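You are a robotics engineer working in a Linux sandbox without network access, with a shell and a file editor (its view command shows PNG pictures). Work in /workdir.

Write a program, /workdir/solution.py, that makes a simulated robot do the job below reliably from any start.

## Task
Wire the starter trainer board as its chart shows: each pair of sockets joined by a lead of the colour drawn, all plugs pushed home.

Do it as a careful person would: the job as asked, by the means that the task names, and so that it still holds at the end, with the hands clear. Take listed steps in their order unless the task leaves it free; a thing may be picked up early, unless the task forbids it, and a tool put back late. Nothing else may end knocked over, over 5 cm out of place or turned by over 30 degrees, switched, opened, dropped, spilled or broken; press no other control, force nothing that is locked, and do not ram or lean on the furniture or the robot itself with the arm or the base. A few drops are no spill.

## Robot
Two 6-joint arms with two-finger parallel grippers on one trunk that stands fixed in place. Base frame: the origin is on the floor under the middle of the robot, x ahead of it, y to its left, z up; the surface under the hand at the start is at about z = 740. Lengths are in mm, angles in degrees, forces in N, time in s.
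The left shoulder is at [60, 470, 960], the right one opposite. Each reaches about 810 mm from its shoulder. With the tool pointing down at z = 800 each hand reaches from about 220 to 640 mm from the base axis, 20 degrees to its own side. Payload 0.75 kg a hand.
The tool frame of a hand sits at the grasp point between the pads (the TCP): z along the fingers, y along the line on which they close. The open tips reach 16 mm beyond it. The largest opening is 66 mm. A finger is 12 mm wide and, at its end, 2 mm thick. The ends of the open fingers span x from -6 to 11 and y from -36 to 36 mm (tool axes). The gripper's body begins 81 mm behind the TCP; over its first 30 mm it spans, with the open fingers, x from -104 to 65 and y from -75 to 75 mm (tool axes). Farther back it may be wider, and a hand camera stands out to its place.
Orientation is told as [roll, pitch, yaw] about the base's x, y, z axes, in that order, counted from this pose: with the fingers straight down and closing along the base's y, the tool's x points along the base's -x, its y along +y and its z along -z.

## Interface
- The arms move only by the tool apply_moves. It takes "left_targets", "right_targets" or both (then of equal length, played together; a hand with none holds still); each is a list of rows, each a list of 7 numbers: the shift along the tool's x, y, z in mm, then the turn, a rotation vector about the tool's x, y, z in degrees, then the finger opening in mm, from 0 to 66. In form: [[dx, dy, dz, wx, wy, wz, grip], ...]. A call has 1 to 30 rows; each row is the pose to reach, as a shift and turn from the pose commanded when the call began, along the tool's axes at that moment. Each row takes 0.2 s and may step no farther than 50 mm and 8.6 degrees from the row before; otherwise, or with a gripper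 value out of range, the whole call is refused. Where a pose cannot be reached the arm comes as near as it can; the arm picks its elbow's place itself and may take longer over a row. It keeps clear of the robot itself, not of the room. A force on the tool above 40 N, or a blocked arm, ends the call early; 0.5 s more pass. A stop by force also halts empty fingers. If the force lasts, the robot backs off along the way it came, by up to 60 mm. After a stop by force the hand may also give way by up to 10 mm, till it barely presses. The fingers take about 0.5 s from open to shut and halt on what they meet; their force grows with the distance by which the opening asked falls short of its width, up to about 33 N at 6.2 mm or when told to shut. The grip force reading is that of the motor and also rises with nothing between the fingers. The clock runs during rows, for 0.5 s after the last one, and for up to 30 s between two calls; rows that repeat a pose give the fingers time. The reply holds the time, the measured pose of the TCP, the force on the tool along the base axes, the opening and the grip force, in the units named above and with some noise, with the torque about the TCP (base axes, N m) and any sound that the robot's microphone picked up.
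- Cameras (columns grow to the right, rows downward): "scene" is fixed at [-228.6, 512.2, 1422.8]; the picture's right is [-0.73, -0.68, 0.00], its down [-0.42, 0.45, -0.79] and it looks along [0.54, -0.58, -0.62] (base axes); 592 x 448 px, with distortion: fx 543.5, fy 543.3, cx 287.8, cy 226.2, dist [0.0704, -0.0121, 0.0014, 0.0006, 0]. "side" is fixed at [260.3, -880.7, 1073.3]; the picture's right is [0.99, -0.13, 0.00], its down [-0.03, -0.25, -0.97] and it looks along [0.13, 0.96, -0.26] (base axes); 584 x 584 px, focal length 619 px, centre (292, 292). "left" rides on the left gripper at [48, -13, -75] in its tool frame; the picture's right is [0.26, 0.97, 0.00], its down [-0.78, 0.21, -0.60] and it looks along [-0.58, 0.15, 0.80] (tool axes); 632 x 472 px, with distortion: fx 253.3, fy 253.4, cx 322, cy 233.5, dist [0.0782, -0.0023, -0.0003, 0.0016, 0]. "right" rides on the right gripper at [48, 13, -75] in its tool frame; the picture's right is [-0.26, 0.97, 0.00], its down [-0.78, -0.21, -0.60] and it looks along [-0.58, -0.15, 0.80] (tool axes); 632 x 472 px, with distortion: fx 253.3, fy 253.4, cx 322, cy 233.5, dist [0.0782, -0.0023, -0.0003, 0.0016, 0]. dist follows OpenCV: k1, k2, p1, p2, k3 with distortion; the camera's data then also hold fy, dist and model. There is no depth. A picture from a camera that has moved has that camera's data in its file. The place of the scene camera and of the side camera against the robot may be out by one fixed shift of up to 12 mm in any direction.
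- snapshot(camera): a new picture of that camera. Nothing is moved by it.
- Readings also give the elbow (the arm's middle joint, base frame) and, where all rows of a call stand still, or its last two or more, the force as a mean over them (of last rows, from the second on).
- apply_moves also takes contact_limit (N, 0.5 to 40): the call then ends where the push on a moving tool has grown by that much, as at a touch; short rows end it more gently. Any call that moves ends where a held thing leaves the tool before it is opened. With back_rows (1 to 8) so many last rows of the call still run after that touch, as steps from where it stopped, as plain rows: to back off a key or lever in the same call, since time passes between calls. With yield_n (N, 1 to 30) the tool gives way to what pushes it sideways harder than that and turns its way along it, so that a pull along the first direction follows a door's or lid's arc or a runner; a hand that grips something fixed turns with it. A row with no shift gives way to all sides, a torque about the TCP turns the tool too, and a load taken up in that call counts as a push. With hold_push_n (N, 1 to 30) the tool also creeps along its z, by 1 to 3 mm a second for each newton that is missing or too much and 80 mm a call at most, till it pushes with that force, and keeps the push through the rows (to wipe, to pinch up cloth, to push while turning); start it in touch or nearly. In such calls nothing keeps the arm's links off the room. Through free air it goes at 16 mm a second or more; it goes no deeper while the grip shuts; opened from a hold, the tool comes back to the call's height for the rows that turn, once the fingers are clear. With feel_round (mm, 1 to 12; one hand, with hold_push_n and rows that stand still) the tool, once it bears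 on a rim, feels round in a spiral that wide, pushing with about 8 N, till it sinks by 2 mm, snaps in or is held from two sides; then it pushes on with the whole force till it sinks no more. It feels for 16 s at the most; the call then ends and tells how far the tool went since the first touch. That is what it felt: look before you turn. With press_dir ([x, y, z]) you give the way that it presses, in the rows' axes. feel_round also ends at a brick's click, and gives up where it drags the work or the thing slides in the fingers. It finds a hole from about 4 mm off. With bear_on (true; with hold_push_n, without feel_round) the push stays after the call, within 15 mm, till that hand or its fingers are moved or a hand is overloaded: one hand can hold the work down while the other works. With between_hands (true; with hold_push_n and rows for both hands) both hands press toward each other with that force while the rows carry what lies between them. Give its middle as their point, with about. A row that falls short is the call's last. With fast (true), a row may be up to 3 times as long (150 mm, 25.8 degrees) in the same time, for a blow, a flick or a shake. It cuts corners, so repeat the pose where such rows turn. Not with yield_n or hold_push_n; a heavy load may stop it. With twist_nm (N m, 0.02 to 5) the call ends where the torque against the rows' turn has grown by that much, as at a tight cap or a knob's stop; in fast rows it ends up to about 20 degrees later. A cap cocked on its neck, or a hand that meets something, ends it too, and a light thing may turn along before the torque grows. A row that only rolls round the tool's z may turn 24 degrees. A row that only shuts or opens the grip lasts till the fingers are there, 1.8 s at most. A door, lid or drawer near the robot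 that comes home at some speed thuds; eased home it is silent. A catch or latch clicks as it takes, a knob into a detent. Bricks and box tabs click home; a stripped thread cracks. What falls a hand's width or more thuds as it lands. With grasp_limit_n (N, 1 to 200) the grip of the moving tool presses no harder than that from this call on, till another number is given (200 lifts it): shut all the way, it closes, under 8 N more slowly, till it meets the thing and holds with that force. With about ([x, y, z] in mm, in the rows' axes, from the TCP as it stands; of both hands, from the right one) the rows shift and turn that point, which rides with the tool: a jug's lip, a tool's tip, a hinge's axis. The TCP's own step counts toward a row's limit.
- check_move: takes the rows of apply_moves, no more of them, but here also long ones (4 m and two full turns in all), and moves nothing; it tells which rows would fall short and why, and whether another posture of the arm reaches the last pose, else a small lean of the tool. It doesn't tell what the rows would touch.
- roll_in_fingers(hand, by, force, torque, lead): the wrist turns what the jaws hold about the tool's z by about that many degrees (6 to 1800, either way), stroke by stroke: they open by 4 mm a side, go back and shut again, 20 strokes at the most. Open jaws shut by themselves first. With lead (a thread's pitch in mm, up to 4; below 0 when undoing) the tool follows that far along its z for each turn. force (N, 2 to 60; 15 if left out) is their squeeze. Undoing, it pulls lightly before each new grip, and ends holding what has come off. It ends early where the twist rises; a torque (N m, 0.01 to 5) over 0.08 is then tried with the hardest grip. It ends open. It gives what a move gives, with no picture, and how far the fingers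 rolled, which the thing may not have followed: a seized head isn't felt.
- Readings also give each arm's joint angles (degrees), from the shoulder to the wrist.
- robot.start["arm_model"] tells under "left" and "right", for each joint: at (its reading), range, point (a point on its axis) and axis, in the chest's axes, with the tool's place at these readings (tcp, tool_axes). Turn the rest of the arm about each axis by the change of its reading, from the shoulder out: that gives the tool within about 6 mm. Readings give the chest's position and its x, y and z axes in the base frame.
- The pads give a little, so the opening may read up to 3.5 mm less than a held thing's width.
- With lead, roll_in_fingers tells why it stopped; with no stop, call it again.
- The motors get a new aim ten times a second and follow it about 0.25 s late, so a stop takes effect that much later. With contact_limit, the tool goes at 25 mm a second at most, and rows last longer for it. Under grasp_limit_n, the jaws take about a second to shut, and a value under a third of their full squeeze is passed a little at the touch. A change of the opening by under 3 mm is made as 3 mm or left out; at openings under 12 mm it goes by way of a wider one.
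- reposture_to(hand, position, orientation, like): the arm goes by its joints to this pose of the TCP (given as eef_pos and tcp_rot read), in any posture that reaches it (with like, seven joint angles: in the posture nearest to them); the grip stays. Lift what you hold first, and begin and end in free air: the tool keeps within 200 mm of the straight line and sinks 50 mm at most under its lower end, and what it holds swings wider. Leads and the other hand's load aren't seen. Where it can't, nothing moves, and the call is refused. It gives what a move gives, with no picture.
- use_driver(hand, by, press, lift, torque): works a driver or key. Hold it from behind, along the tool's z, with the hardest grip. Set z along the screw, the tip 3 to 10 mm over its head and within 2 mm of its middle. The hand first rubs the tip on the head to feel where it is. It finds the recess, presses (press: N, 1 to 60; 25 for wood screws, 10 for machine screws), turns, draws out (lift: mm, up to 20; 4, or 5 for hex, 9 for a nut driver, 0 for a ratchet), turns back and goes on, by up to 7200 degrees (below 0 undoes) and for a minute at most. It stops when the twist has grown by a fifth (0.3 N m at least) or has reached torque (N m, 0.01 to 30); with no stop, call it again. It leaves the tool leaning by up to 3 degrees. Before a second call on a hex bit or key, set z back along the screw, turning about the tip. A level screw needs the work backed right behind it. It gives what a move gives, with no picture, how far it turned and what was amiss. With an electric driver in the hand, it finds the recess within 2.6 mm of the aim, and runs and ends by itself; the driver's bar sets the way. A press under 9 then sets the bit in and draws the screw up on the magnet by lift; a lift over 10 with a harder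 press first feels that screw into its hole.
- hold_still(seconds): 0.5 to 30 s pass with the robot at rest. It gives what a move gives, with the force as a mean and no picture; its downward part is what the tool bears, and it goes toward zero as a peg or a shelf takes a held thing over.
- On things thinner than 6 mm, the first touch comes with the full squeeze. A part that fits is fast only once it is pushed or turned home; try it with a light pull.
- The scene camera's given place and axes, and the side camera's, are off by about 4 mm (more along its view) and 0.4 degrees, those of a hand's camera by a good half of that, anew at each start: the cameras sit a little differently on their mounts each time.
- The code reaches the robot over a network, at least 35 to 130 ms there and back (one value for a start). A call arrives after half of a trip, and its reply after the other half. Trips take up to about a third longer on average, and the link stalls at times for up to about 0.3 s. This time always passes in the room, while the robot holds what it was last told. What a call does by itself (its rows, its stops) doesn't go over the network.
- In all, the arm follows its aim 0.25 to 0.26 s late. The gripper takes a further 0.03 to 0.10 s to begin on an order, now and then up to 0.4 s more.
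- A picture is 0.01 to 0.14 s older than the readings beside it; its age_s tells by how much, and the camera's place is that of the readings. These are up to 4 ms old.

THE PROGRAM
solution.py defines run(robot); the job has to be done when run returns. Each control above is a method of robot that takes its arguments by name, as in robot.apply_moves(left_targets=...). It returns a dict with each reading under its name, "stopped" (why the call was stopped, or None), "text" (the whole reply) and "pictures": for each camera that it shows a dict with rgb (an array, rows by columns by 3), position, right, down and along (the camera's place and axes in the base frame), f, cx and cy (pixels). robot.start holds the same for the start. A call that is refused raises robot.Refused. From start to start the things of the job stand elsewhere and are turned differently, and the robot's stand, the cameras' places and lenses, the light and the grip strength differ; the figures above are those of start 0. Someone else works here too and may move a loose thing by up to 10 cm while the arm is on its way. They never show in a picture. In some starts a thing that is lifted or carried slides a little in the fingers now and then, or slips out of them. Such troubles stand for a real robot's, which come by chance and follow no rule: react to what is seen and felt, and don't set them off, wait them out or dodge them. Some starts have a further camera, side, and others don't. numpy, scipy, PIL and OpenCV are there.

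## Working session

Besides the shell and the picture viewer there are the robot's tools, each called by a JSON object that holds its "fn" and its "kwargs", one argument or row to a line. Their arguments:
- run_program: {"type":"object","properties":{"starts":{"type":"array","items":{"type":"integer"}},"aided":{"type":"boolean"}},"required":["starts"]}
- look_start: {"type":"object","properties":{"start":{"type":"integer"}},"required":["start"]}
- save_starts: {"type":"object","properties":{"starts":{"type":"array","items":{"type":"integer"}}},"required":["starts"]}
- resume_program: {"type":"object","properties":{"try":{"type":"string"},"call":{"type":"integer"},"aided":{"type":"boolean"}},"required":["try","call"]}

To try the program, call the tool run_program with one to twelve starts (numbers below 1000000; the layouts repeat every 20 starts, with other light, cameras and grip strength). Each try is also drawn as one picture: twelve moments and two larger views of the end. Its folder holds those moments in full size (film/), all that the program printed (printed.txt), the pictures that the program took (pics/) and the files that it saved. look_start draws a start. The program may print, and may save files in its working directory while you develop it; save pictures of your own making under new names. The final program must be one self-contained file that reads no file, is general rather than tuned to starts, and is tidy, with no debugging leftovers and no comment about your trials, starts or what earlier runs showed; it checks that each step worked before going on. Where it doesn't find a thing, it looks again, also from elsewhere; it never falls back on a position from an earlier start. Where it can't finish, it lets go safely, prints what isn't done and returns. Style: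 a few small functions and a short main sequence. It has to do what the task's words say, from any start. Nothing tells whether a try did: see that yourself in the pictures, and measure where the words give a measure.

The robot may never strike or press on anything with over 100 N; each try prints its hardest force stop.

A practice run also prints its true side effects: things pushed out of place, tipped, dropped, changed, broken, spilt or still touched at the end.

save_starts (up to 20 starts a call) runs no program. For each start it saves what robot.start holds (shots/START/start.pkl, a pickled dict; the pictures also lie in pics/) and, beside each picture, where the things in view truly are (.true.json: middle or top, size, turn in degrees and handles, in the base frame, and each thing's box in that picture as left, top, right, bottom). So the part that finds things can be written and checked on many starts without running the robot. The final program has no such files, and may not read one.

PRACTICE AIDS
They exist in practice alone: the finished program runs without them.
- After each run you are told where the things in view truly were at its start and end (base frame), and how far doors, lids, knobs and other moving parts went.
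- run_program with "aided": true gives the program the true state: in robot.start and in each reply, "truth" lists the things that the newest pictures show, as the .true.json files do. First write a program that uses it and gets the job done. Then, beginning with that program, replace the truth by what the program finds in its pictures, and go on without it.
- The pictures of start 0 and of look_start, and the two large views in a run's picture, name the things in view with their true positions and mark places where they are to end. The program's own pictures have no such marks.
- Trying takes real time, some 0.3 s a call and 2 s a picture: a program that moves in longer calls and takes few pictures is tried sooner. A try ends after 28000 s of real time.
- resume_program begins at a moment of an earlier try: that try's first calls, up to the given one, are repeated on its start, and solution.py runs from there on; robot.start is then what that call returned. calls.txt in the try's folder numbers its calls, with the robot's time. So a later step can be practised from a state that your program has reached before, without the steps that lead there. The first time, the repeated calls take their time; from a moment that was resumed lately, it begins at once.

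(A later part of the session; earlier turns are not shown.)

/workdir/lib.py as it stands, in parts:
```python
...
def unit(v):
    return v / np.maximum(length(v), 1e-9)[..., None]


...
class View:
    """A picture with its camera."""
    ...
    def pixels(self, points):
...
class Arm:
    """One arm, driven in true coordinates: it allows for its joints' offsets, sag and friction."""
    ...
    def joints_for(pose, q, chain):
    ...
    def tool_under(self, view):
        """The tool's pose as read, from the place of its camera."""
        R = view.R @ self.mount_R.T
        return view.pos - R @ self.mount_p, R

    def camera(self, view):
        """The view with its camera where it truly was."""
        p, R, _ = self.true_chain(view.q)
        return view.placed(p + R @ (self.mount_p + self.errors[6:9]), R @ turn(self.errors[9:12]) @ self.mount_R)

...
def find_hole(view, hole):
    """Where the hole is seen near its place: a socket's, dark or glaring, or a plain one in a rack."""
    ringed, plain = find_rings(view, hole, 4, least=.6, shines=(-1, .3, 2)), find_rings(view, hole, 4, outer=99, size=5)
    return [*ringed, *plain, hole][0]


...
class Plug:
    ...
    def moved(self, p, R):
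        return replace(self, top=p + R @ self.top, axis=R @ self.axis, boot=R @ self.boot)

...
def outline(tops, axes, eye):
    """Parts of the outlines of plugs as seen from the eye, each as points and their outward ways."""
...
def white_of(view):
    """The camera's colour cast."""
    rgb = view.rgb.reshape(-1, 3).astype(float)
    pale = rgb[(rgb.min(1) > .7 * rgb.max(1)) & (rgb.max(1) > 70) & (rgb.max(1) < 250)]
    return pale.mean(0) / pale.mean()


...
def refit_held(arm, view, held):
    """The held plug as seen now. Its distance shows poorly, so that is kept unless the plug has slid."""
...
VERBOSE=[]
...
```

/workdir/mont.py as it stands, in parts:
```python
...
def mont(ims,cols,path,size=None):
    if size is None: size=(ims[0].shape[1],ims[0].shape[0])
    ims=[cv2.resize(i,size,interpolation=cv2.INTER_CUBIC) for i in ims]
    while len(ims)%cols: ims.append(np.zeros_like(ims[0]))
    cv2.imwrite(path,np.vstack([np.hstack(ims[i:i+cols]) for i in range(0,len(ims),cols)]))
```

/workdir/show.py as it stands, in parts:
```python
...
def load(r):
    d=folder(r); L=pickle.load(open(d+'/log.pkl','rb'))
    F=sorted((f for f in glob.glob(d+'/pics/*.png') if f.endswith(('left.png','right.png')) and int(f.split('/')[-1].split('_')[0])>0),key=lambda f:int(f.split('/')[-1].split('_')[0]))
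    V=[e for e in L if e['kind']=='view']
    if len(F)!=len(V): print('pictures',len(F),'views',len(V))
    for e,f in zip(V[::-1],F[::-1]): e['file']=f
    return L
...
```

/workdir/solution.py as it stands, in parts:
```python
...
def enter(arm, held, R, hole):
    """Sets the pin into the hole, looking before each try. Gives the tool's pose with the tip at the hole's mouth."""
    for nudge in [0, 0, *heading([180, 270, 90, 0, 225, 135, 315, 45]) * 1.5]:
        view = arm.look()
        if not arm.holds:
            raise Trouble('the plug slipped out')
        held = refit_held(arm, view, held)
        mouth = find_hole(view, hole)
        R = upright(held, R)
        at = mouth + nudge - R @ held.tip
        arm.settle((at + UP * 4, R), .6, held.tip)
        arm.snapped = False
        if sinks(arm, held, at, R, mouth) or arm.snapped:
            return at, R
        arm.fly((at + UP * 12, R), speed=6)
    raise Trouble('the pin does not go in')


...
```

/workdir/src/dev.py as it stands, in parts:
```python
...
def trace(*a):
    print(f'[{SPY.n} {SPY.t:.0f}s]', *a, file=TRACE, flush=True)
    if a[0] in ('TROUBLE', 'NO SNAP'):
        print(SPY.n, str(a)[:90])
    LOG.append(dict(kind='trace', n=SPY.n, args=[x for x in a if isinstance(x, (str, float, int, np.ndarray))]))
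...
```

```bash
cd /workdir && cp clean49.py solution.py && cat harness.py build.sh src/dev.py src/x5.py src/x6.py; ls runs | tail -30; ls keep/049_start707 | head; sed -n 250,275p keep/049_start707/calls.txt | cut -c1-250
```

```text
"""python harness.py RUN CALL 'body' -> solution.py that resumes with the arm's state from the log"""
import sys,pickle,numpy as np,glob
from show import load
import lib
r,n,body=sys.argv[1],int(sys.argv[2]),sys.argv[3]
L=load(r); m=[e for e in L if e['kind']=='move' and e['n']<=n][-1]; side=m['side']
v=[e for e in L if e['kind']=='view' and e['n']<=n and e['side']==side][-1]
class R:
    start=pickle.load(open(f"shots/{r.split('_')[1]}/start.pkl",'rb'))
    Refused=KeyError
    def reposture_to(s,**k): return s.start
a=lib.Arm(R(),side)
ls=[]
for e in L:
    if e['kind']=='move' and e['n']<=n and e['side']==side and e['tag']=='fly':
        a.errors=v['errors']; d=e['aims'][-1]-e['q']-a.give(e['q']); ls.append(d)
ls=np.array(ls[-25:]); lag=np.array([np.percentile(ls,12,axis=0),np.percentile(ls,88,axis=0)])
if int(r.split('_')[0])>=30: lag[0,1]=-2.3
else: lag[0,1]=-1.6
print(lag)
st={k:R.start[k] for k in ('arm_model','chest position')}
open('solution.py','w').write(open('lib.py').read()+f'''
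np.set_printoptions(precision=1,suppress=True)
def run(robot):
    class Fake:
        start=dict(robot.start,**{st!r})
        Refused=robot.Refused
        def reposture_to(s,**k): return robot.start
    Fake.start['pictures']={{'{side}':dict(rgb=0,position=[0,0,0],right=[1,0,0],down=[0,1,0],along=[0,0,1],f=1,cx=0,cy=0)}}
    tu,note,rs=Arm.tool_under,Arm.note,Arm.resync
    Arm.tool_under=lambda s,v:(np.array(robot.start['{side}_eef_pos'])+{a.bias.tolist()},0)
    arm=Arm(Fake(),'{side}'); Arm.tool_under=tu
    arm.robot,arm.errors,arm.lag,arm.grip=robot,np.array({v['errors'].tolist()}),np.array({lag.tolist()}),0
    arm.q_aim=np.array({m['aims'][-1].tolist()}); arm.aim=arm.chain(arm.q_aim)[:2]
    play=Arm.play
    def spy(s,*a,**k):
        play(s,*a,**k); print(s.pose[0],s.reply[s.side+'_force'],s.width,'pop' in s.reply['text'])
    VERBOSE.append(1)
    print(arm.pose[0]); p,R=arm.pose
    {body}
''')
#!/bin/sh
cd /workdir; cat src/[a-z]_*.py src/dev.py "$@" > solution.py; cat src/[a-z]_*.py > lib.py; printf 'VERBOSE=[]\ndef trace(*a):\n    if VERBOSE: print(*a)\n' >> lib.py; python -m py_compile solution.py

# ======== development only
import pickle, sys, time
np.set_printoptions(precision=2, suppress=True, linewidth=250)
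LOG = []
class Spy:
    def __init__(self, robot):
        self.__dict__.update(robot=robot, n=0, t=0., start=robot.start, Refused=robot.Refused)
    def __getattr__(self, name):
        f = getattr(self.robot, name)
        def call(**k):
            r = f(**k)
            self.n += 1
            if r.get('truth') and name == 'snapshot':
                LOG.append(dict(kind='truth', n=self.n, things=r['truth']))
            self.t = r.get('time_s', self.t)
            extra = [l for l in r['text'].split('\n') if not l.startswith(('left_', 'right_', 'chest', 'time')) and "joints allow" not in l and "stops so far" not in l and not l.startswith('truth')]
            if name not in ('snapshot', 'check_move') and extra and extra != ['heard: snap'] and name != 'reposture_to':
                trace('!!', name, str(extra)[:300])
            if name == 'check_move' and 'fall short' in r['text']:
                trace('check', r['text'][:160])
            return r
        return call
SPY, TRACE = None, open('trace.txt', 'w')
def trace(*a):
    print(f'[{SPY.n} {SPY.t:.0f}s]', *a, file=TRACE, flush=True)
    if a[0] in ('TROUBLE', 'NO SNAP'):
        print(SPY.n, str(a)[:90])
    LOG.append(dict(kind='trace', n=SPY.n, args=[x for x in a if isinstance(x, (str, float, int, np.ndarray))]))
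_look, _play, _run = Arm.look, Arm.play, run
def look(self):
    v = _look(self)
    LOG.append(dict(kind='view', n=SPY.n, t=SPY.t, tag=sys._getframe(1 + (sys._getframe(1).f_code.co_name == 'look_from')).f_code.co_name, side=self.side, pose=self.pose, width=self.width,
                    view={k: getattr(v, k) for k in ('pos', 'R', 'K', 'dist', 'q')}, errors=self.errors.copy()))
    return v
def play(self, aims, **k):
    q0 = self.q
    try:
        _play(self, aims, **k)
    finally:
        LOG.append(dict(kind='move', n=SPY.n, side=self.side, aims=np.array(aims), q0=q0, q=self.q, pose=self.pose, force=self.reply[self.side + '_force'], width=self.width, tag=sys._getframe(2).f_code.co_name))
Arm.look, Arm.play = look, play
def run(robot):
    global SPY
    SPY = Spy(robot)
    t0 = time.time()
    try:
        _run(SPY)
    finally:
        import resource
        trace('real time', time.time() - t0, 'MB', resource.getrusage(resource.RUSAGE_SELF).ru_maxrss // 1024)
        pickle.dump(LOG, open('log.pkl', 'wb'))

_plan, _enter, FAILED, MODE = plan, enter, set(), []
def plan(pairs, leads):
    moves = _plan(pairs, leads)
    MODE.append(int(abs(SPY.start['left_eef_pos'][0]) * 10) % 3)
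    trace('mode', MODE[0]); print('mode', MODE[0])
    keep = [('0B', 'A2'), ('1', '96', '0B', 'A2', '97', '+A'), ('4', 'A1', '0B', 'A2', 'X1', '98')][MODE[0]]
    return [m for m in moves if NAMES[m[2]] in keep]
def enter(arm, held, R, hole):
    key = tuple(hole.round())
    if MODE[0] and hole[2] > 770 and key not in FAILED and not (hole[0] > 350 and (abs(hole[1] - 64) < 9 or abs(hole[1] + 144) < 9)):
        FAILED.add(key)
        arm.rise(CARRY_Z + 70)
        raise Forced('forced')
    return _enter(arm, held, R, hole)
class Forced(Exception):
    pass
_set_in = set_in
def set_in(*a):
    try:
        return _set_in(*a)
    except Forced:
        raise Trouble('forced')
def unseen(bench, moves):
    return []

_plan, _enter, FAILED, MODE = plan, enter, set(), []
def plan(pairs, leads):
    moves = _plan(pairs, leads)
    MODE.append(1)
    pass
    keep = ('1', '96', '4', 'A1', '3', '2', 'X1', '98')
    return [m for m in moves if NAMES[m[2]] in keep]
def enter(arm, held, R, hole):
    key = tuple(hole.round())
    if hole[2] > 770 and key not in FAILED and (hole[0] > 350 or abs(hole[1] - 15) < 9):
        FAILED.add(key)
        arm.rise(CARRY_Z + 70)
        raise Forced('forced')
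    return _enter(arm, held, R, hole)
class Forced(Exception):
    pass
_set_in = set_in
def set_in(*a):
    try:
        return _set_in(*a)
    except Forced:
        raise Trouble('forced')
def unseen(bench, moves):
    return []
039_start615
039_start616
041_start615
042_start615
043_start604
044_start615
045_start604
046_start615
047_start615
048_start604
048_start615
048_start617
048_start618
048_start619
048_start620
048_start621
048_start622
049_start700
049_start701
049_start702
049_start703
049_start704
049_start705
049_start706
049_start707
049_start708
049_start709
050_start707
051_start707
052_start707
calls.txt
film
film.png
pics
printed.txt
solution.py
250 367.6 s apply_moves
251 367.8 s snapshot
252 368.0 s check_move
253 371.5 s apply_moves
254 371.6 s snapshot
255 373.3 s apply_moves
256 374.4 s apply_moves
257 375.4 s apply_moves
258 376.7 s apply_moves
259 378.3 s apply_moves
260 379.1 s reposture_to
261 382.0 s apply_moves
262 383.8 s apply_moves
263 384.0 s snapshot
264 385.5 s apply_moves
265 386.8 s apply_moves
266 387.8 s apply_moves
267 389.2 s apply_moves
268 389.4 s snapshot
269 390.7 s apply_moves
270 392.0 s apply_moves
271 393.0 s apply_moves
272 394.5 s apply_moves
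273 394.6 s snapshot
274 395.8 s apply_moves
275 396.8 s apply_moves
```

```bash
cd /workdir && ls runs/050_start707 runs/051_start707 runs/052_start707 runs/049_start707; cat runs/051_start707/printed.txt | head -60; echo ----; cat runs/052_start707/printed.txt | head -60; echo; tail -25 runs/051_start707/solution.py
```

```text
runs/049_start707:
calls.txt
film
film.png
pics
printed.txt
solution.py

runs/050_start707:
calls.txt
film
film.png
log.pkl
pics
printed.txt
solution.py
trace.txt

runs/051_start707:
calls.txt
film
film.png
pics
printed.txt
solution.py

runs/052_start707:
calls.txt
film
film.png
pics
printed.txt
solution.py
['time_s: 376.7', 'right_eef_pos: [437.7, -222.7, 794.5]', 'right_tcp_rot: [-14.9, -22.5, 133.8]', 'right_force: [-0.7, -1.3, 8.0]', 'right_mean force: [-0.66, -1.77, 7.06]', 'right_wrist_torque: [-0.2, 0.24, 0.07]', 'right_width: 11.0', 'right_gripper_force: 30.0', 'right_joint angles: [22.0, 31.9, 0.0, 102.7, 37.7, 45.7, -135.8]', 'right_elbow: [253.9, -392.1, 1183.2]', "right joints allow a turn about the tool's z of: [310.0, -40.0]"]
----
['time_s: 378.3', 'right_eef_pos: [436.3, -223.4, 795.1]', 'right_tcp_rot: [-13.9, -23.0, 132.2]', 'right_force: [2.2, 1.4, -4.5]', 'right_wrist_torque: [-0.02, 0.47, 0.06]', 'right_width: 10.6', 'right_gripper_force: 29.5', 'right_joint angles: [22.1, 31.7, 0.0, 102.8, 37.5, 46.0, -134.0]', 'right_elbow: [253.0, -391.8, 1184.0]', "right joints allow a turn about the tool's z of: [310.0, -40.0]", 'stops so far: 1, the hardest at 40 N', 'stopped in row 5 (right hand): the force on the tool passed its limit at 40 N (the readings are from after the stop); the commanded pose is now the measured one']

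def run(robot):
    s = robot.start
    print([l for l in s['text'].split('\n') if not l.startswith(('left', 'chest'))])
    robot.snapshot(camera='right')
```

```bash
cd /workdir && grep -n "====" runs/050_start707/trace.txt; awk '/==== A2/,0' runs/050_start707/trace.txt | cut -c1-220 | head -50
```

```text
58:[44 76s] ==== 1 right yellow
85:[87 136s] ==== 96 right yellow
116:[141 208s] ==== 4 right yellow
146:[180 261s] ==== A1 right yellow
172:[222 317s] ==== 0B right blue
196:[259 373s] ==== A2 right blue
[259 373s] ==== A2 right blue
[263 381s] locate [ 427.32 -228.91  791.94] [-0.06 -0.05  1.  ] foot [ 1.93 -1.76  0.04] boot -90 score 0.81
[264 381s] offset 120
[266 385s] locate [ 428.01 -230.76  791.13] [ 0.06 -0.17  0.98] foot [-1.06 -0.08 -0.38] boot 66 score 0.42
[267 386s] settle 0 [ 0.85 -0.02 -0.18]
[268 388s] closed 10.6 [ 1.17  0.17 -0.1 ]
[270 390s] held 10.6 [-0.66  0.48  0.13] tip [11.49  0.31 44.5 ] [ 0.28  0.31 -0.05] score 0.49
[270 390s] lifted 22 [ 0.93 -2.41 20.36] [-1.0, 0.5, -7.8] [0.8  0.29 4.56]
[271 392s] pulled 0 [10.97 14.65 31.85] [-11.5, -5.1, 0.5]
[274 398s] held 10.6 [-0.52  0.53  0.26] tip [13.39  0.14 44.11] [ 1.9  -0.17 -0.39] score 0.49
[274 398s] ring [-1.08 -0.08  0.  ]
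[275 400s] settle 0 [-0.12 -0.   -0.21]
[277 402s] hop 0 ring 0 pushed [-0.51 -0.51 -4.96]
[278 403s] push t12 [ -1.72  -1.15 -10.49] [4.4, 6.9, 13.3] 29.7 False
[279 406s] push t16 [ -1.53  -0.86 -13.57] [10.5, 13.1, 6.0] 29.8 False
[280 409s] push t18 [ -1.76  -1.15 -15.96] [12.8, 14.9, 4.8] 29.9 True
[280 409s] SNAP
[283 412s] rose 30.62741720940005 [1.5, 0.8, -7.3] [-0.21  0.22 30.63]
[286 416s] locate [ 366.56 -149.95  807.87] [-0.   -0.05  1.  ] foot [-1.45  0.41 -0.1 ] boot -90 score 0.41
[291 422s] settle 4 [-0.18  0.19 -3.17]
[293 424s] press 6 [-0.    0.08  0.48] [3.3, 1.9, 16.1] True
[294 425s] press 6 [0.12 0.08 0.43] [-2.3, -1.1, 13.8] True
[295 426s] press 12 [0.34 0.08 0.34] [-2.9, -3.7, 16.7] True
[296 427s] press 16 [0.39 0.08 0.18] [2.9, 1.9, 24.2] True
[297 428s] press 20 [0.45 0.1  0.06] [4.0, 4.2, 30.4] True
[322 464s] check [np.float64(0.77), np.float64(0.53), np.float64(0.69), np.float64(0.58), np.float64(0.55), np.float64(0.63)]
[324 470s] real time 573.5266797542572 MB 245
```

```bash
cd /workdir && ./build.sh && python harness.py 050_start707 268 'arm.resync(); held=Plug("blue",np.array([-.6,0,.1]),unit(np.array([-.26,0,-.965])),np.array([0,1.,0])); held=refit_held(arm,arm.look(),held); R=upright(held,arm.pose[1]); hole=np.array([426.2,-225.7,761.6])
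    try: print(enter(arm,held,R,hole))
    except Trouble as t: print(t)' && sed -i 's/for nudge in \[0, 0, \*heading(\[180, 270, 90, 0, 225, 135, 315, 45\]) \* 1.5\]:/for nudge in [0, 0]:/' solution.py && tail -22 solution.py | cut -c1-200
```

```text
Traceback (most recent call last):
  File "/workdir/harness.py", line 6, in <module>
    L=load(r); m=[e for e in L if e['kind']=='move' and e['n']<=n][-1]; side=m['side']
  File "/workdir/show.py", line 8, in load
    d=folder(r); L=pickle.load(open(d+'/log.pkl','rb'))
  File "/workdir/show.py", line 6, in folder
    def folder(r): return sorted(glob.glob(f'/workdir/runs/{r:03d}_*' if isinstance(r,int) else f'/workdir/runs/{r.split("_")[0].zfill(3)}_start{r.split("_")[1]}'))[0]
                          ~~~~~~~~~~~~~~~~~~~~~~~~~~~~~~~~~~~~~~~~~~~~~~~~~~~~~~~~~~~~~~~~~~~~~~~~~~~~~~~~~~~~~~~~~~~~~~~~~~~~~~~~~~~~~~~~~~~~~~~~~~~~~~~~~~~~~~~~~~^^^
IndexError: list index out of range
```

{"fn": "resume_program", "kwargs": {
  "try": "049_start707",
  "call": 262
}}

```text
start 707: the program crashed; ended at 384 s after 0 calls; force stops 1, the hardest at 40 N; side effects: tr blue a is still touched; picture: runs/054_start707/film.png
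truly, at the start (base frame, mm): red patch lead middle [237.0, 323.0, 750.0]; red banana plug middle [219.0, 220.0, 769.0], turned -180.0 degrees; red banana plug middle [255.0, 220.0, 769.0], turned 180.0 degrees; red patch lead middle [309.0, 323.0, 750.0]; red banana plug middle [291.0, 220.0, 769.0], turned -180.0 degrees; red banana plug middle [327.0, 220.0, 769.0], turned 180.0 degrees; blue patch lead middle [381.0, 323.0, 750.0]; blue banana plug middle [363.0, 220.0, 769.0], turned -180.0 degrees; blue banana plug middle [399.0, 220.0, 769.0], turned 180.0 degrees; green patch lead middle [453.0, 323.0, 750.0]; green banana plug middle [435.0, 220.0, 769.0], turned -180.0 degrees; green banana plug middle [471.0, 220.0, 769.0], turned 180.0 degrees; yellow patch lead middle [237.0, -323.0, 750.0]; yellow banana plug middle [219.0, -220.0, 769.0], turned 0.0 degrees; yellow banana plug middle [255.0, -220.0, 769.0], turned 0.0 degrees; yellow patch lead middle [309.0, -323.0, 750.0]
truly, at the end (base frame, mm): red patch lead middle [237.0, 323.0, 750.0]; red banana plug middle [219.0, 220.0, 769.0], turned -180.0 degrees; red banana plug middle [255.0, 220.0, 769.0], turned 180.0 degrees; red patch lead middle [309.0, 323.0, 750.0]; red banana plug middle [291.0, 220.0, 769.0], turned -180.0 degrees; red banana plug middle [327.0, 220.0, 769.0], turned 180.0 degrees; blue patch lead middle [381.0, 323.0, 750.0]; blue banana plug middle [363.0, 220.0, 769.0], turned -180.0 degrees; blue banana plug middle [399.0, 220.0, 769.0], turned 180.0 degrees; green patch lead middle [453.0, 323.0, 750.0]; green banana plug middle [435.0, 220.0, 769.0], turned -180.0 degrees; green banana plug middle [471.0, 220.0, 769.0], turned 180.0 degrees; yellow patch lead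 middle [268.0, -125.0, 769.0]; yellow banana plug middle [270.0, -15.0, 785.0], turned -26.0 degrees; yellow banana plug middle [374.0, -66.0, 785.0], turned -46.0 degrees; yellow patch lead middle [299.0, -207.0, 769.0]
Traceback (most recent call last):
  File "solution.py", line 1006, in run
    _run(SPY)
    ~~~~^^^^^
  File "solution.py", line 950, in run
    bench = Bench(robot)
  File "solution.py", line 615, in __init__
    self.arms = [Arm(robot, 'right'), Arm(robot, 'left')]
                 ~~~^^^^^^^^^^^^^^^^
  File "solution.py", line 173, in __init__
    self.bias = self.tool_under(View(robot.start['pictures'][side]))[0] - robot.start[side + '_eef_pos']
                                     ~~~~~~~~~~~~~~~~~~~~~~~^^^^^^
KeyError: 'right'
```

```bash
cd /workdir && ./build.sh && python harness.py 50_707 268 'arm.resync(); held=Plug("blue",np.array([-.6,0,.1]),unit(np.array([-.26,0,-.965])),np.array([0,1.,0])); held=refit_held(arm,arm.look(),held); R=upright(held,arm.pose[1]); hole=np.array([426.2,-225.7,761.6])
    try: print(enter(arm,held,R,hole))
    except Trouble as t: print(t)' && sed -i 's/for nudge in \[0, 0, \*heading(\[180, 270, 90, 0, 225, 135, 315, 45\]) \* 1.5\]:/for nudge in [0, 0]:/' solution.py && tail -22 solution.py | cut -c1-200
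```

```text
[[-0.29 -2.3  -0.63 -0.31 -0.49 -0.63]
 [ 0.12  0.01  0.26  0.3   0.17  0.24]]
    if VERBOSE: print(*a)

np.set_printoptions(precision=1,suppress=True)
def run(robot):
    class Fake:
        start=dict(robot.start,**{'arm_model': {'left': {'at': [49.79, 5.82, 0.01, 73.43, 0.06, 101.38, 49.75], 'range': [[-175.0, 175.0], [-104.0, 70.0], [0.0, 0.0], [2.0, 178.0], [-175.0, 175.0], [-
        Refused=robot.Refused
        def reposture_to(s,**k): return robot.start
    Fake.start['pictures']={'right':dict(rgb=0,position=[0,0,0],right=[1,0,0],down=[0,1,0],along=[0,0,1],f=1,cx=0,cy=0)}
    tu,note,rs=Arm.tool_under,Arm.note,Arm.resync
    Arm.tool_under=lambda s,v:(np.array(robot.start['right_eef_pos'])+[-0.6093865887391416, -0.31289562664311177, 0.08259976122019452],0)
    arm=Arm(Fake(),'right'); Arm.tool_under=tu
    arm.robot,arm.errors,arm.lag,arm.grip=robot,np.array([0.09184087227338267, 0.5317588429739157, 0.9779164174858863, -2.9655404061324715, 0.8595335947278823, 3.235977568589992, 2.1598357937555046, -
    arm.q_aim=np.array([21.525882317259637, 34.45627862943671, 96.13863218731734, 34.0239655665958, 54.134066133058674, -128.05554022295627]); arm.aim=arm.chain(arm.q_aim)[:2]
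    play=Arm.play
    def spy(s,*a,**k):
        play(s,*a,**k); print(s.pose[0],s.reply[s.side+'_force'],s.width,'pop' in s.reply['text'])
    VERBOSE.append(1)
    print(arm.pose[0]); p,R=arm.pose
    arm.resync(); held=Plug("blue",np.array([-.6,0,.1]),unit(np.array([-.26,0,-.965])),np.array([0,1.,0])); held=refit_held(arm,arm.look(),held); R=upright(held,arm.pose[1]); hole=np.array([426.2,-225
    try: print(enter(arm,held,R,hole))
    except Trouble as t: print(t)
```

{"fn": "resume_program", "kwargs": {
  "try": "049_start707",
  "call": 262
}}

```text
start 707: the program ran to its end; ended at 401 s after 17 calls; force stops 1, the hardest at 40 N; side effects: tr blue a is still touched; picture: runs/055_start707/film.png
truly, at the start (base frame, mm): red patch lead middle [237.0, 323.0, 750.0]; red banana plug middle [219.0, 220.0, 769.0], turned -180.0 degrees; red banana plug middle [255.0, 220.0, 769.0], turned 180.0 degrees; red patch lead middle [309.0, 323.0, 750.0]; red banana plug middle [291.0, 220.0, 769.0], turned -180.0 degrees; red banana plug middle [327.0, 220.0, 769.0], turned 180.0 degrees; blue patch lead middle [381.0, 323.0, 750.0]; blue banana plug middle [363.0, 220.0, 769.0], turned -180.0 degrees; blue banana plug middle [399.0, 220.0, 769.0], turned 180.0 degrees; green patch lead middle [453.0, 323.0, 750.0]; green banana plug middle [435.0, 220.0, 769.0], turned -180.0 degrees; green banana plug middle [471.0, 220.0, 769.0], turned 180.0 degrees; yellow patch lead middle [237.0, -323.0, 750.0]; yellow banana plug middle [219.0, -220.0, 769.0], turned 0.0 degrees; yellow banana plug middle [255.0, -220.0, 769.0], turned 0.0 degrees; yellow patch lead middle [309.0, -323.0, 750.0]
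truly, at the end (base frame, mm): red patch lead middle [237.0, 323.0, 750.0]; red banana plug middle [219.0, 220.0, 769.0], turned -180.0 degrees; red banana plug middle [255.0, 220.0, 769.0], turned 180.0 degrees; red patch lead middle [309.0, 323.0, 750.0]; red banana plug middle [291.0, 220.0, 769.0], turned -180.0 degrees; red banana plug middle [327.0, 220.0, 769.0], turned 180.0 degrees; blue patch lead middle [381.0, 323.0, 750.0]; blue banana plug middle [363.0, 220.0, 769.0], turned -180.0 degrees; blue banana plug middle [399.0, 220.0, 769.0], turned 180.0 degrees; green patch lead middle [453.0, 323.0, 750.0]; green banana plug middle [435.0, 220.0, 769.0], turned -180.0 degrees; green banana plug middle [471.0, 220.0, 769.0], turned 180.0 degrees; yellow patch lead middle [268.0, -125.0, 769.0]; yellow banana plug middle [270.0, -15.0, 785.0], turned -26.0 degrees; yellow banana plug middle [374.0, -66.0, 785.0], turned -46.0 degrees; yellow patch lead middle [299.0, -207.0, 769.0]
[ 429.3 -225.   819.9]
held 10.6 [-1.  -0.1 -0.2] tip [12.3  0.5 43.8] [ 1.   0.5 -0.7] score 0.47
held 10.6 [-1.1 -0.1 -0.2] tip [12.4  0.4 43.8] [ 0.  -0.1 -0. ] score 0.46
ring [ 1.7 -0.7  0. ]
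settle 5 [-0.  -0.5 -5.5]
hop 0 ring 0 pushed [ 0.8 -0.  -1.8]
held 10.6 [-1.1 -0.  -0.1] tip [12.4  0.3 43.8] [ 0.  -0.1  0. ] score 0.46
ring [ 1.5 -1.3  0. ]
settle 0 [ 0.5 -0.2 -1.1]
hop 0 ring 0 pushed [ 0.8  0.3 -2.1]
the pin does not go in
```

```bash
cd /workdir && ls runs/055_start707/pics; python - <<'E'
from PIL import Image
import glob
fs=sorted(glob.glob('runs/055_start707/pics/*right.png'))
print(fs)
ims=[Image.open(f).crop((230,150,470,390)).resize((720,720),Image.LANCZOS) for f in fs[-3:]]
o=Image.new('RGB',(720*len(ims),720))
for i,m in enumerate(ims): o.paste(m,(720*i,0))
o.save('v/a.png')
E
cat mont.py | head -20; cat show.py | head -40
```

```text
304_right.json
304_right.png
305_right.json
305_right.png
316_right.json
316_right.png
['runs/055_start707/pics/304_right.png', 'runs/055_start707/pics/305_right.png', 'runs/055_start707/pics/316_right.png']
import cv2,numpy as np,sys
def mont(ims,cols,path,size=None):
    if size is None: size=(ims[0].shape[1],ims[0].shape[0])
    ims=[cv2.resize(i,size,interpolation=cv2.INTER_CUBIC) for i in ims]
    while len(ims)%cols: ims.append(np.zeros_like(ims[0]))
    cv2.imwrite(path,np.vstack([np.hstack(ims[i:i+cols]) for i in range(0,len(ims),cols)]))
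import pickle,sys,glob,json,numpy as np,cv2
from mont import mont
import lib
from lib import *
np.set_printoptions(precision=2, suppress=True, linewidth=200)
def folder(r): return sorted(glob.glob(f'/workdir/runs/{r:03d}_*' if isinstance(r,int) else f'/workdir/runs/{r.split("_")[0].zfill(3)}_start{r.split("_")[1]}'))[0]
def load(r):
    d=folder(r); L=pickle.load(open(d+'/log.pkl','rb'))
    F=sorted((f for f in glob.glob(d+'/pics/*.png') if f.endswith(('left.png','right.png')) and int(f.split('/')[-1].split('_')[0])>0),key=lambda f:int(f.split('/')[-1].split('_')[0]))
    V=[e for e in L if e['kind']=='view']
    if len(F)!=len(V): print('pictures',len(F),'views',len(V))
    for e,f in zip(V[::-1],F[::-1]): e['file']=f
    return L
def view_of(e):
    v=View.__new__(View); v.__dict__.update(e['view']); v.maps={}; v.white=np.ones(3)
    v.rgb=cv2.imread(e['file'])[:,:,::-1].copy(); return v
def views(L,tags=None): return [e for e in L if e['kind']=='view' and (tags is None or e['tag'] in tags)]
def sheet(V,path='v/a.png',cols=3,crop=None,k=1):
    ims=[]
    for e in V:
        i=view_of(e).rgb[:,:,::-1]
        if crop: i=i[crop[1]:crop[3],crop[0]:crop[2]]
        i=cv2.resize(i,None,fx=k,fy=k,interpolation=cv2.INTER_CUBIC if k>1 else cv2.INTER_AREA); cv2.putText(i,f"{e['n']} {e['tag']}",(5,15),0,.5,(0,255,255),1); ims.append(i)
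    mont(ims,cols,path)
def pics(r,ns,path='v/a.png',cols=3,size=(632,472)):
    ims=[]
    for n in ns:
        for f in (sorted(glob.glob(f"{folder(r)}/pics/{n:03d}_*.png")) if isinstance(n,int) else sorted(glob.glob(f"{folder(r)}/pics/*_{n}.png"))):
            i=cv2.resize(cv2.imread(f),size,interpolation=cv2.INTER_AREA); cv2.putText(i,f.split('/')[-1][:-4],(5,15),0,.5,(0,255,255),1); ims.append(i)
    mont(ims,cols,path)

def at(L,ns): return [e for n in ns for e in L if e['kind']=='view' and e['n']==n]
def hand_crops(W,path='v/a.png',cols=8,k=2.3):
    ims=[]
    for e in W:
        v=view_of(e); i=v.rgb[:,:,::-1]; x,y=v.pixels(e['pose'][0]).astype(int)
        i=cv2.resize(i[y-100:y+40,x-50:x+50],None,fx=k,fy=k,interpolation=cv2.INTER_CUBIC); cv2.putText(i,str(e['n']),(5,15),0,.5,(0,255,255),1); ims.append(i)
    mont(ims,cols,path)
def whites(L):
    return {s: white_of(view_of(next(e for e in L if e['kind']=='view' and e['side']==s))) for s in {e['side'] for e in L if e['kind']=='view'}}
```

View /workdir/v/a.png

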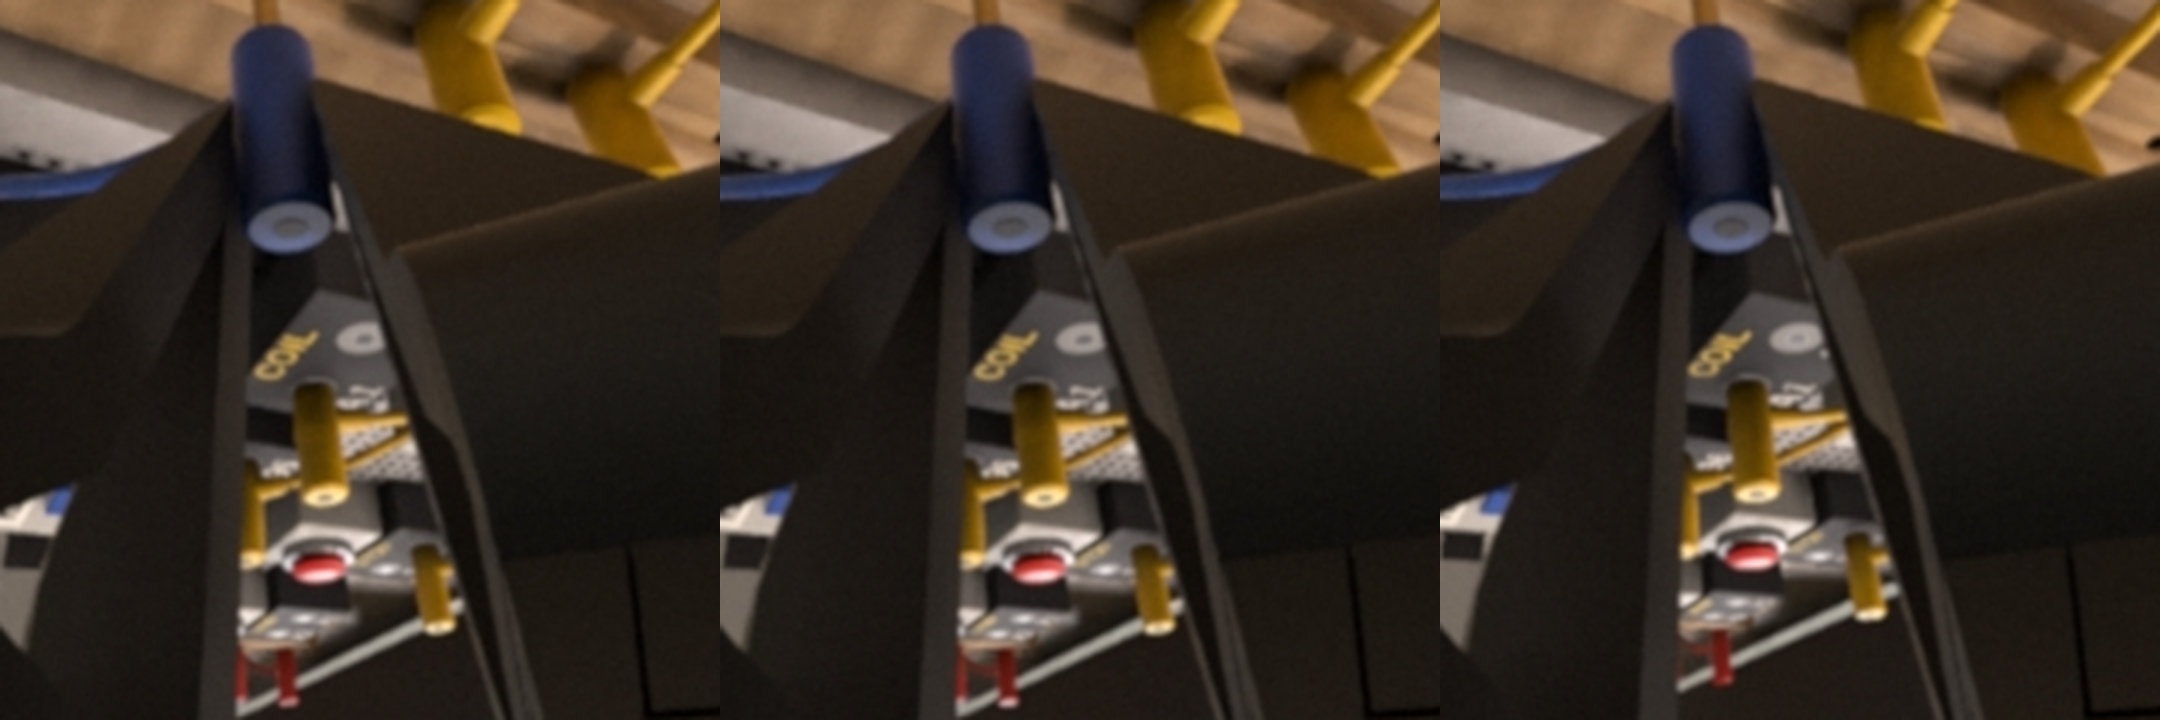

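```bash
cd /workdir && python - <<'E'
from PIL import Image
import glob
fs=sorted(glob.glob('runs/055_start707/pics/*right.png'))[-2:]
ks=sorted(glob.glob('keep/049_start707/pics/*right.png'),key=lambda f:int(f.split('/')[-1].split('_')[0]))
print([k.split('/')[-1] for k in ks][40:75])
import json
ims=[Image.open(f).crop((260,100,380,190)).resize((600,450),Image.LANCZOS) for f in fs]
o=Image.new('RGB',(1200,450))
for i,m in enumerate(ims): o.paste(m,(600*i,0))
o.save('v/a.png')
E
```

```text
['322_right.png', '330_right.png', '344_right.png', '353_right.png', '359_right.png', '364_right.png', '369_right.png', '377_right.png', '386_right.png', '391_right.png', '396_right.png', '408_right.png', '413_right.png', '427_right.png', '435_right.png', '440_right.png', '446_right.png', '463_right.png', '466_right.png', '470_right.png', '475_right.png', '488_right.png', '503_right.png', '506_right.png', '510_right.png', '514_right.png', '648_right.png', '851_right.png', '879_right.png', '881_right.png', '883_right.png', '885_right.png', '887_right.png']
```

View /workdir/v/a.png

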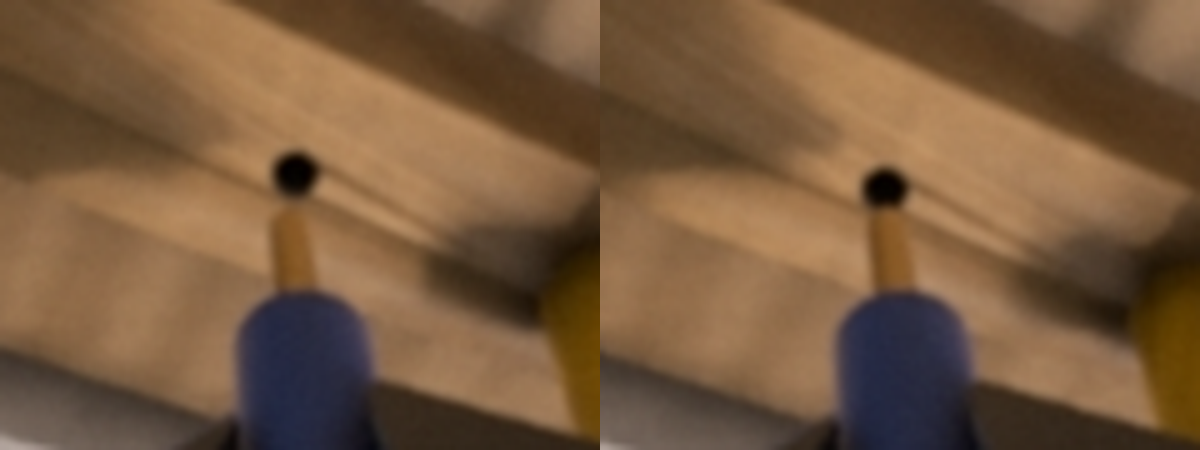

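```bash
cd /workdir && sed -n 262,380p keep/049_start707/calls.txt | awk '{printf "%s", ($4=="snapshot"? "\n"$1" S":" m")}' | head -40; echo; grep -h "hop" runs/04[89]_*/trace.txt | awk '{print $NF}' | tr -d ']' | sort -n | awk '{a[NR]=$1} END{for(i=1;i<=NR;i+=6) printf "%s ", a[i]}'; python - <<'E'
import glob,re
for f in sorted(glob.glob('/workdir/runs/*/trace.txt')):
    t=open(f).read()
    if 'put back' in t:
        print(f, t.count('put back'))
E
```

```text
 m
263 S m m m m
268 S m m m m
273 S m m m m m m m m m
283 S m m m m m m m
291 S m m m m m m m m m m m m
304 S m m m m m m m m
313 S m m m m
318 S m m m m
323 S m m m m
328 S m m m m m m
335 S m m m m m m m m
344 S m m m m
349 S m m m m
354 S m m m m m m m m m m
365 S m m m m
370 S m m m m m m m m m m
-8.84 -7.85 -7.46 -7.06 -6.69 -6.57 -6.27 -6.17 -6.02 -5.89 -5.77 -5.67 -5.61 -5.58 -5.52 -5.39 -5.31 -5.09 -4.87 -4.39 -3.67 -1.01 -0.58  /workdir/runs/022_start302/trace.txt 4
/workdir/runs/022_start303/trace.txt 4
/workdir/runs/022_start307/trace.txt 3
/workdir/runs/022_start311/trace.txt 3
/workdir/runs/022_start314/trace.txt 4
/workdir/runs/022_start316/trace.txt 4
/workdir/runs/027_start530/trace.txt 2
```

```bash
cd /workdir && ./build.sh && python harness.py 50_707 268 'arm.resync(); held=Plug("blue",np.array([-.6,0,.1]),unit(np.array([-.26,0,-.965])),np.array([0,1.,0])); held=refit_held(arm,arm.look(),held); R=upright(held,arm.pose[1]); hole=np.array([426.2,-225.7,761.6])
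    mouth=find_hole(arm.look(),hole); at=mouth-R@held.tip
    for n in (0, heading(-55)*1.5, heading(125)*1.5):
        arm.settle((at+n+UP*4,R),.6,held.tip); p,Rn=arm.pose
        arm.move((overhead(p,at[2]-2),Rn),speed=4); print("a",held.moved(*arm.pose).tip-mouth,arm.reply["right_force"])
        for push,d in ((8,3),(8,5),(12,7)):
            arm.move((overhead(p,at[2]-d),Rn),push=push); print("b",held.moved(*arm.pose).tip-mouth,arm.reply["right_force"])
        arm.look(); arm.fly((at+UP*12,R),speed=6)' >/dev/null
```

```text
(no output)
```

{"fn": "resume_program", "kwargs": {
  "try": "049_start707",
  "call": 262
}}

```text
start 707: the program ran to its end; ended at 410 s after 27 calls; force stops 1, the hardest at 40 N; side effects: tr blue a is still touched; picture: runs/056_start707/film.png
truly, at the start (base frame, mm): red patch lead middle [237.0, 323.0, 750.0]; red banana plug middle [219.0, 220.0, 769.0], turned -180.0 degrees; red banana plug middle [255.0, 220.0, 769.0], turned 180.0 degrees; red patch lead middle [309.0, 323.0, 750.0]; red banana plug middle [291.0, 220.0, 769.0], turned -180.0 degrees; red banana plug middle [327.0, 220.0, 769.0], turned 180.0 degrees; blue patch lead middle [381.0, 323.0, 750.0]; blue banana plug middle [363.0, 220.0, 769.0], turned -180.0 degrees; blue banana plug middle [399.0, 220.0, 769.0], turned 180.0 degrees; green patch lead middle [453.0, 323.0, 750.0]; green banana plug middle [435.0, 220.0, 769.0], turned -180.0 degrees; green banana plug middle [471.0, 220.0, 769.0], turned 180.0 degrees; yellow patch lead middle [237.0, -323.0, 750.0]; yellow banana plug middle [219.0, -220.0, 769.0], turned 0.0 degrees; yellow banana plug middle [255.0, -220.0, 769.0], turned 0.0 degrees; yellow patch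 lead middle [309.0, -323.0, 750.0]
truly, at the end (base frame, mm): red patch lead middle [237.0, 323.0, 750.0]; red banana plug middle [219.0, 220.0, 769.0], turned -180.0 degrees; red banana plug middle [255.0, 220.0, 769.0], turned 180.0 degrees; red patch lead middle [309.0, 323.0, 750.0]; red banana plug middle [291.0, 220.0, 769.0], turned -180.0 degrees; red banana plug middle [327.0, 220.0, 769.0], turned 180.0 degrees; blue patch lead middle [381.0, 323.0, 750.0]; blue banana plug middle [363.0, 220.0, 769.0], turned -180.0 degrees; blue banana plug middle [399.0, 220.0, 769.0], turned 180.0 degrees; green patch lead middle [453.0, 323.0, 750.0]; green banana plug middle [435.0, 220.0, 769.0], turned -180.0 degrees; green banana plug middle [471.0, 220.0, 769.0], turned 180.0 degrees; yellow patch lead middle [268.0, -125.0, 769.0]; yellow banana plug middle [270.0, -15.0, 785.0], turned -26.0 degrees; yellow banana plug middle [374.0, -66.0, 785.0], turned -46.0 degrees; yellow patch lead middle [299.0, -207.0, 769.0]
[ 429.3 -225.   819.9]
held 10.6 [-1.  -0.1 -0.2] tip [12.3  0.5 43.9] [ 0.9  0.5 -0.6] score 0.46
settle 3 [-0.4 -0.4 -5. ]
a [ 0.3 -0.5 -1.8] [0.6, -0.4, 6.5]
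b [ 0.5 -0.4 -2. ] [0.9, 0.4, 17.9]
b [ 0.5 -0.2 -2.1] [-3.6, -3.9, 18.9]
b [ 0.3  0.6 -2.8] [-3.1, -1.3, 26.3]
settle 0 [ 0.6 -0.  -1.1]
a [ 1.1 -1.  -2.4] [-5.3, -2.5, 5.7]
b [ 1.3 -1.2 -2.6] [-9.7, -3.8, 12.1]
b [ 1.6 -0.6 -2.5] [-5.5, -2.7, 17.7]
b [ 1.9 -0.3 -2.9] [-1.2, -0.5, 26.7]
settle 0 [-0.3 -0.  -0.9]
a [-1.1  1.1 -2.4] [2.6, 0.7, 7.4]
b [-1.1  1.1 -2.7] [0.7, 0.7, 14.9]
b [-0.8  1.4 -2.9] [6.4, 1.4, 21.4]
b [-0.7  1.7 -3.2] [-13.6, -6.6, 21.1]
```

```bash
cd /workdir && python - <<'E'
from PIL import Image
import glob
fs=sorted(glob.glob('runs/056_start707/pics/*right.png'))
print(fs)
fs=fs[-3:]
ims=[Image.open(f).crop((260,100,380,200)).resize((540,450),Image.LANCZOS) for f in fs]
o=Image.new('RGB',(1620,450+472))
for i,m in enumerate(ims): o.paste(m,(540*i,0))
o.paste(Image.open(fs[0]),(0,450))
print(sorted(glob.glob('runs/056_start707/film/*'))[-4:])
o.save('v/a.png')
E
```

```text
['runs/056_start707/pics/304_right.png', 'runs/056_start707/pics/305_right.png', 'runs/056_start707/pics/314_right.png', 'runs/056_start707/pics/322_right.png', 'runs/056_start707/pics/329_right.png']
['runs/056_start707/film/08_395s.png', 'runs/056_start707/film/09_410s.png', 'runs/056_start707/film/10_410s.png', 'runs/056_start707/film/11_410s.png']
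```

View /workdir/v/a.png

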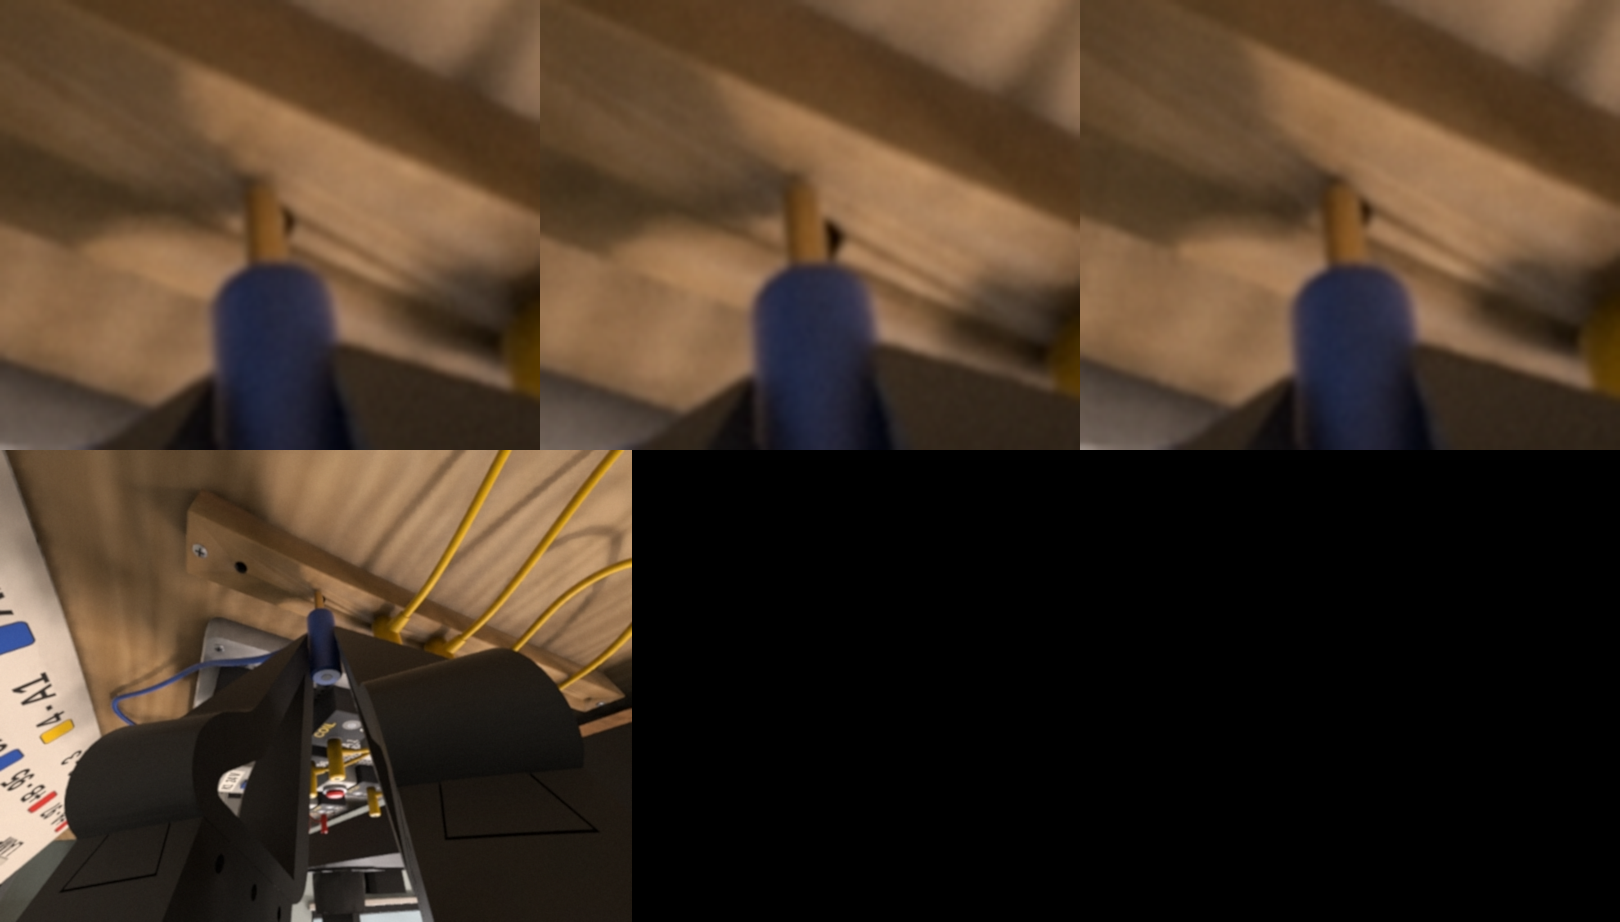

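```bash
cd /workdir && cat > t9.py <<'E'
import json,glob,pickle,numpy as np,cv2
from show import *
import lib
L=load('50_707'); v=[e for e in L if e['kind']=='view' and e['n']<=268 and e['side']=='right'][-1]
class R:
    start=pickle.load(open("shots/707/start.pkl",'rb')); Refused=KeyError
    def reposture_to(s,**k): return s.start
arm=lib.Arm(R(),'right'); arm.errors=v['errors']; arm.q=v['view']['q']
lib.VERBOSE.append(1)
ims=[]
held=Plug("blue",np.array([-.6,0,.1]),unit(np.array([-.26,0,-.965])),np.array([0,1.,0]))
for n in (304,305,314,322,329):
    f=f'runs/056_start707/pics/{n}_right'
    d=json.load(open(f+'.json')); d['rgb']=cv2.imread(f+'.png')[:,:,::-1].copy()
    view=View(d); view.white=white_of(view)
    view.q=arm.q=arm.joints_for(arm.tool_under(view),arm.q,arm.chain); view=arm.camera(view)
    held=refit_held(arm,view,held); P=held.moved(*arm.pose)
    mouth=find_hole(view,np.array([426.2,-225.7,761.6])) if n<310 else mouth
    print(n,mouth,P.tip,P.axis)
    k=7; x0,y0=280,115
    im=cv2.resize(view.rgb[y0:y0+130,x0:x0+80,::-1],None,fx=k,fy=k,interpolation=cv2.INTER_CUBIC)
    im=np.clip(im*1.4,0,255).astype(np.uint8)
    def dot(p,c):
        for u in np.atleast_2d(view.pixels(p)): cv2.circle(im,tuple(((u-[x0,y0]+.5)*k).astype(int).tolist()),2,c,-1)
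    for part,(pts,_) in outline(P.top[None],P.axis[None],view.pos).items():
        if part!='glare': dot(pts[0],(0,255,0))
    dot(P.tip,(0,0,255)); dot(mouth,(255,255,0))
    ims.append(im)
mont(ims[1:],4,'v/a.png')
E
python t9.py
```

```text
held 66.0 [-1.   -0.08 -0.16] tip [12.3   0.51 43.87] [ 0.94  0.51 -0.65] score 0.46
304 [ 427.94 -226.5   761.6 ] [ 428.35 -225.57  772.18] [-0.    0.03  1.  ]
held 66.0 [-1.09 -0.09 -0.19] tip [12.41  0.42 43.78] [ 0.11 -0.09 -0.09] score 0.46
305 [ 427.88 -226.46  761.6 ] [ 428.36 -225.63  772.14] [-0.01  0.03  1.  ]
held 66.0 [-1.34 -0.11 -0.35] tip [12.6   0.77 43.48] [ 0.19  0.36 -0.3 ] score 0.44
314 [ 427.88 -226.46  761.6 ] [ 428.31 -226.29  758.84] [-0.01  0.01  1.  ]
held 66.0 [-1.59 -0.15 -0.52] tip [12.97  0.87 43.11] [ 0.37  0.09 -0.38] score 0.43
322 [ 427.88 -226.46  761.6 ] [ 430.17 -227.68  758.98] [-0.01  0.02  1.  ]
held 66.0 [-1.65 -0.16 -0.55] tip [13.03  0.69 43.04] [ 0.07 -0.18 -0.07] score 0.44
329 [ 427.88 -226.46  761.6 ] [ 427.55 -225.65  759.06] [-0.02  0.03  1.  ]
```

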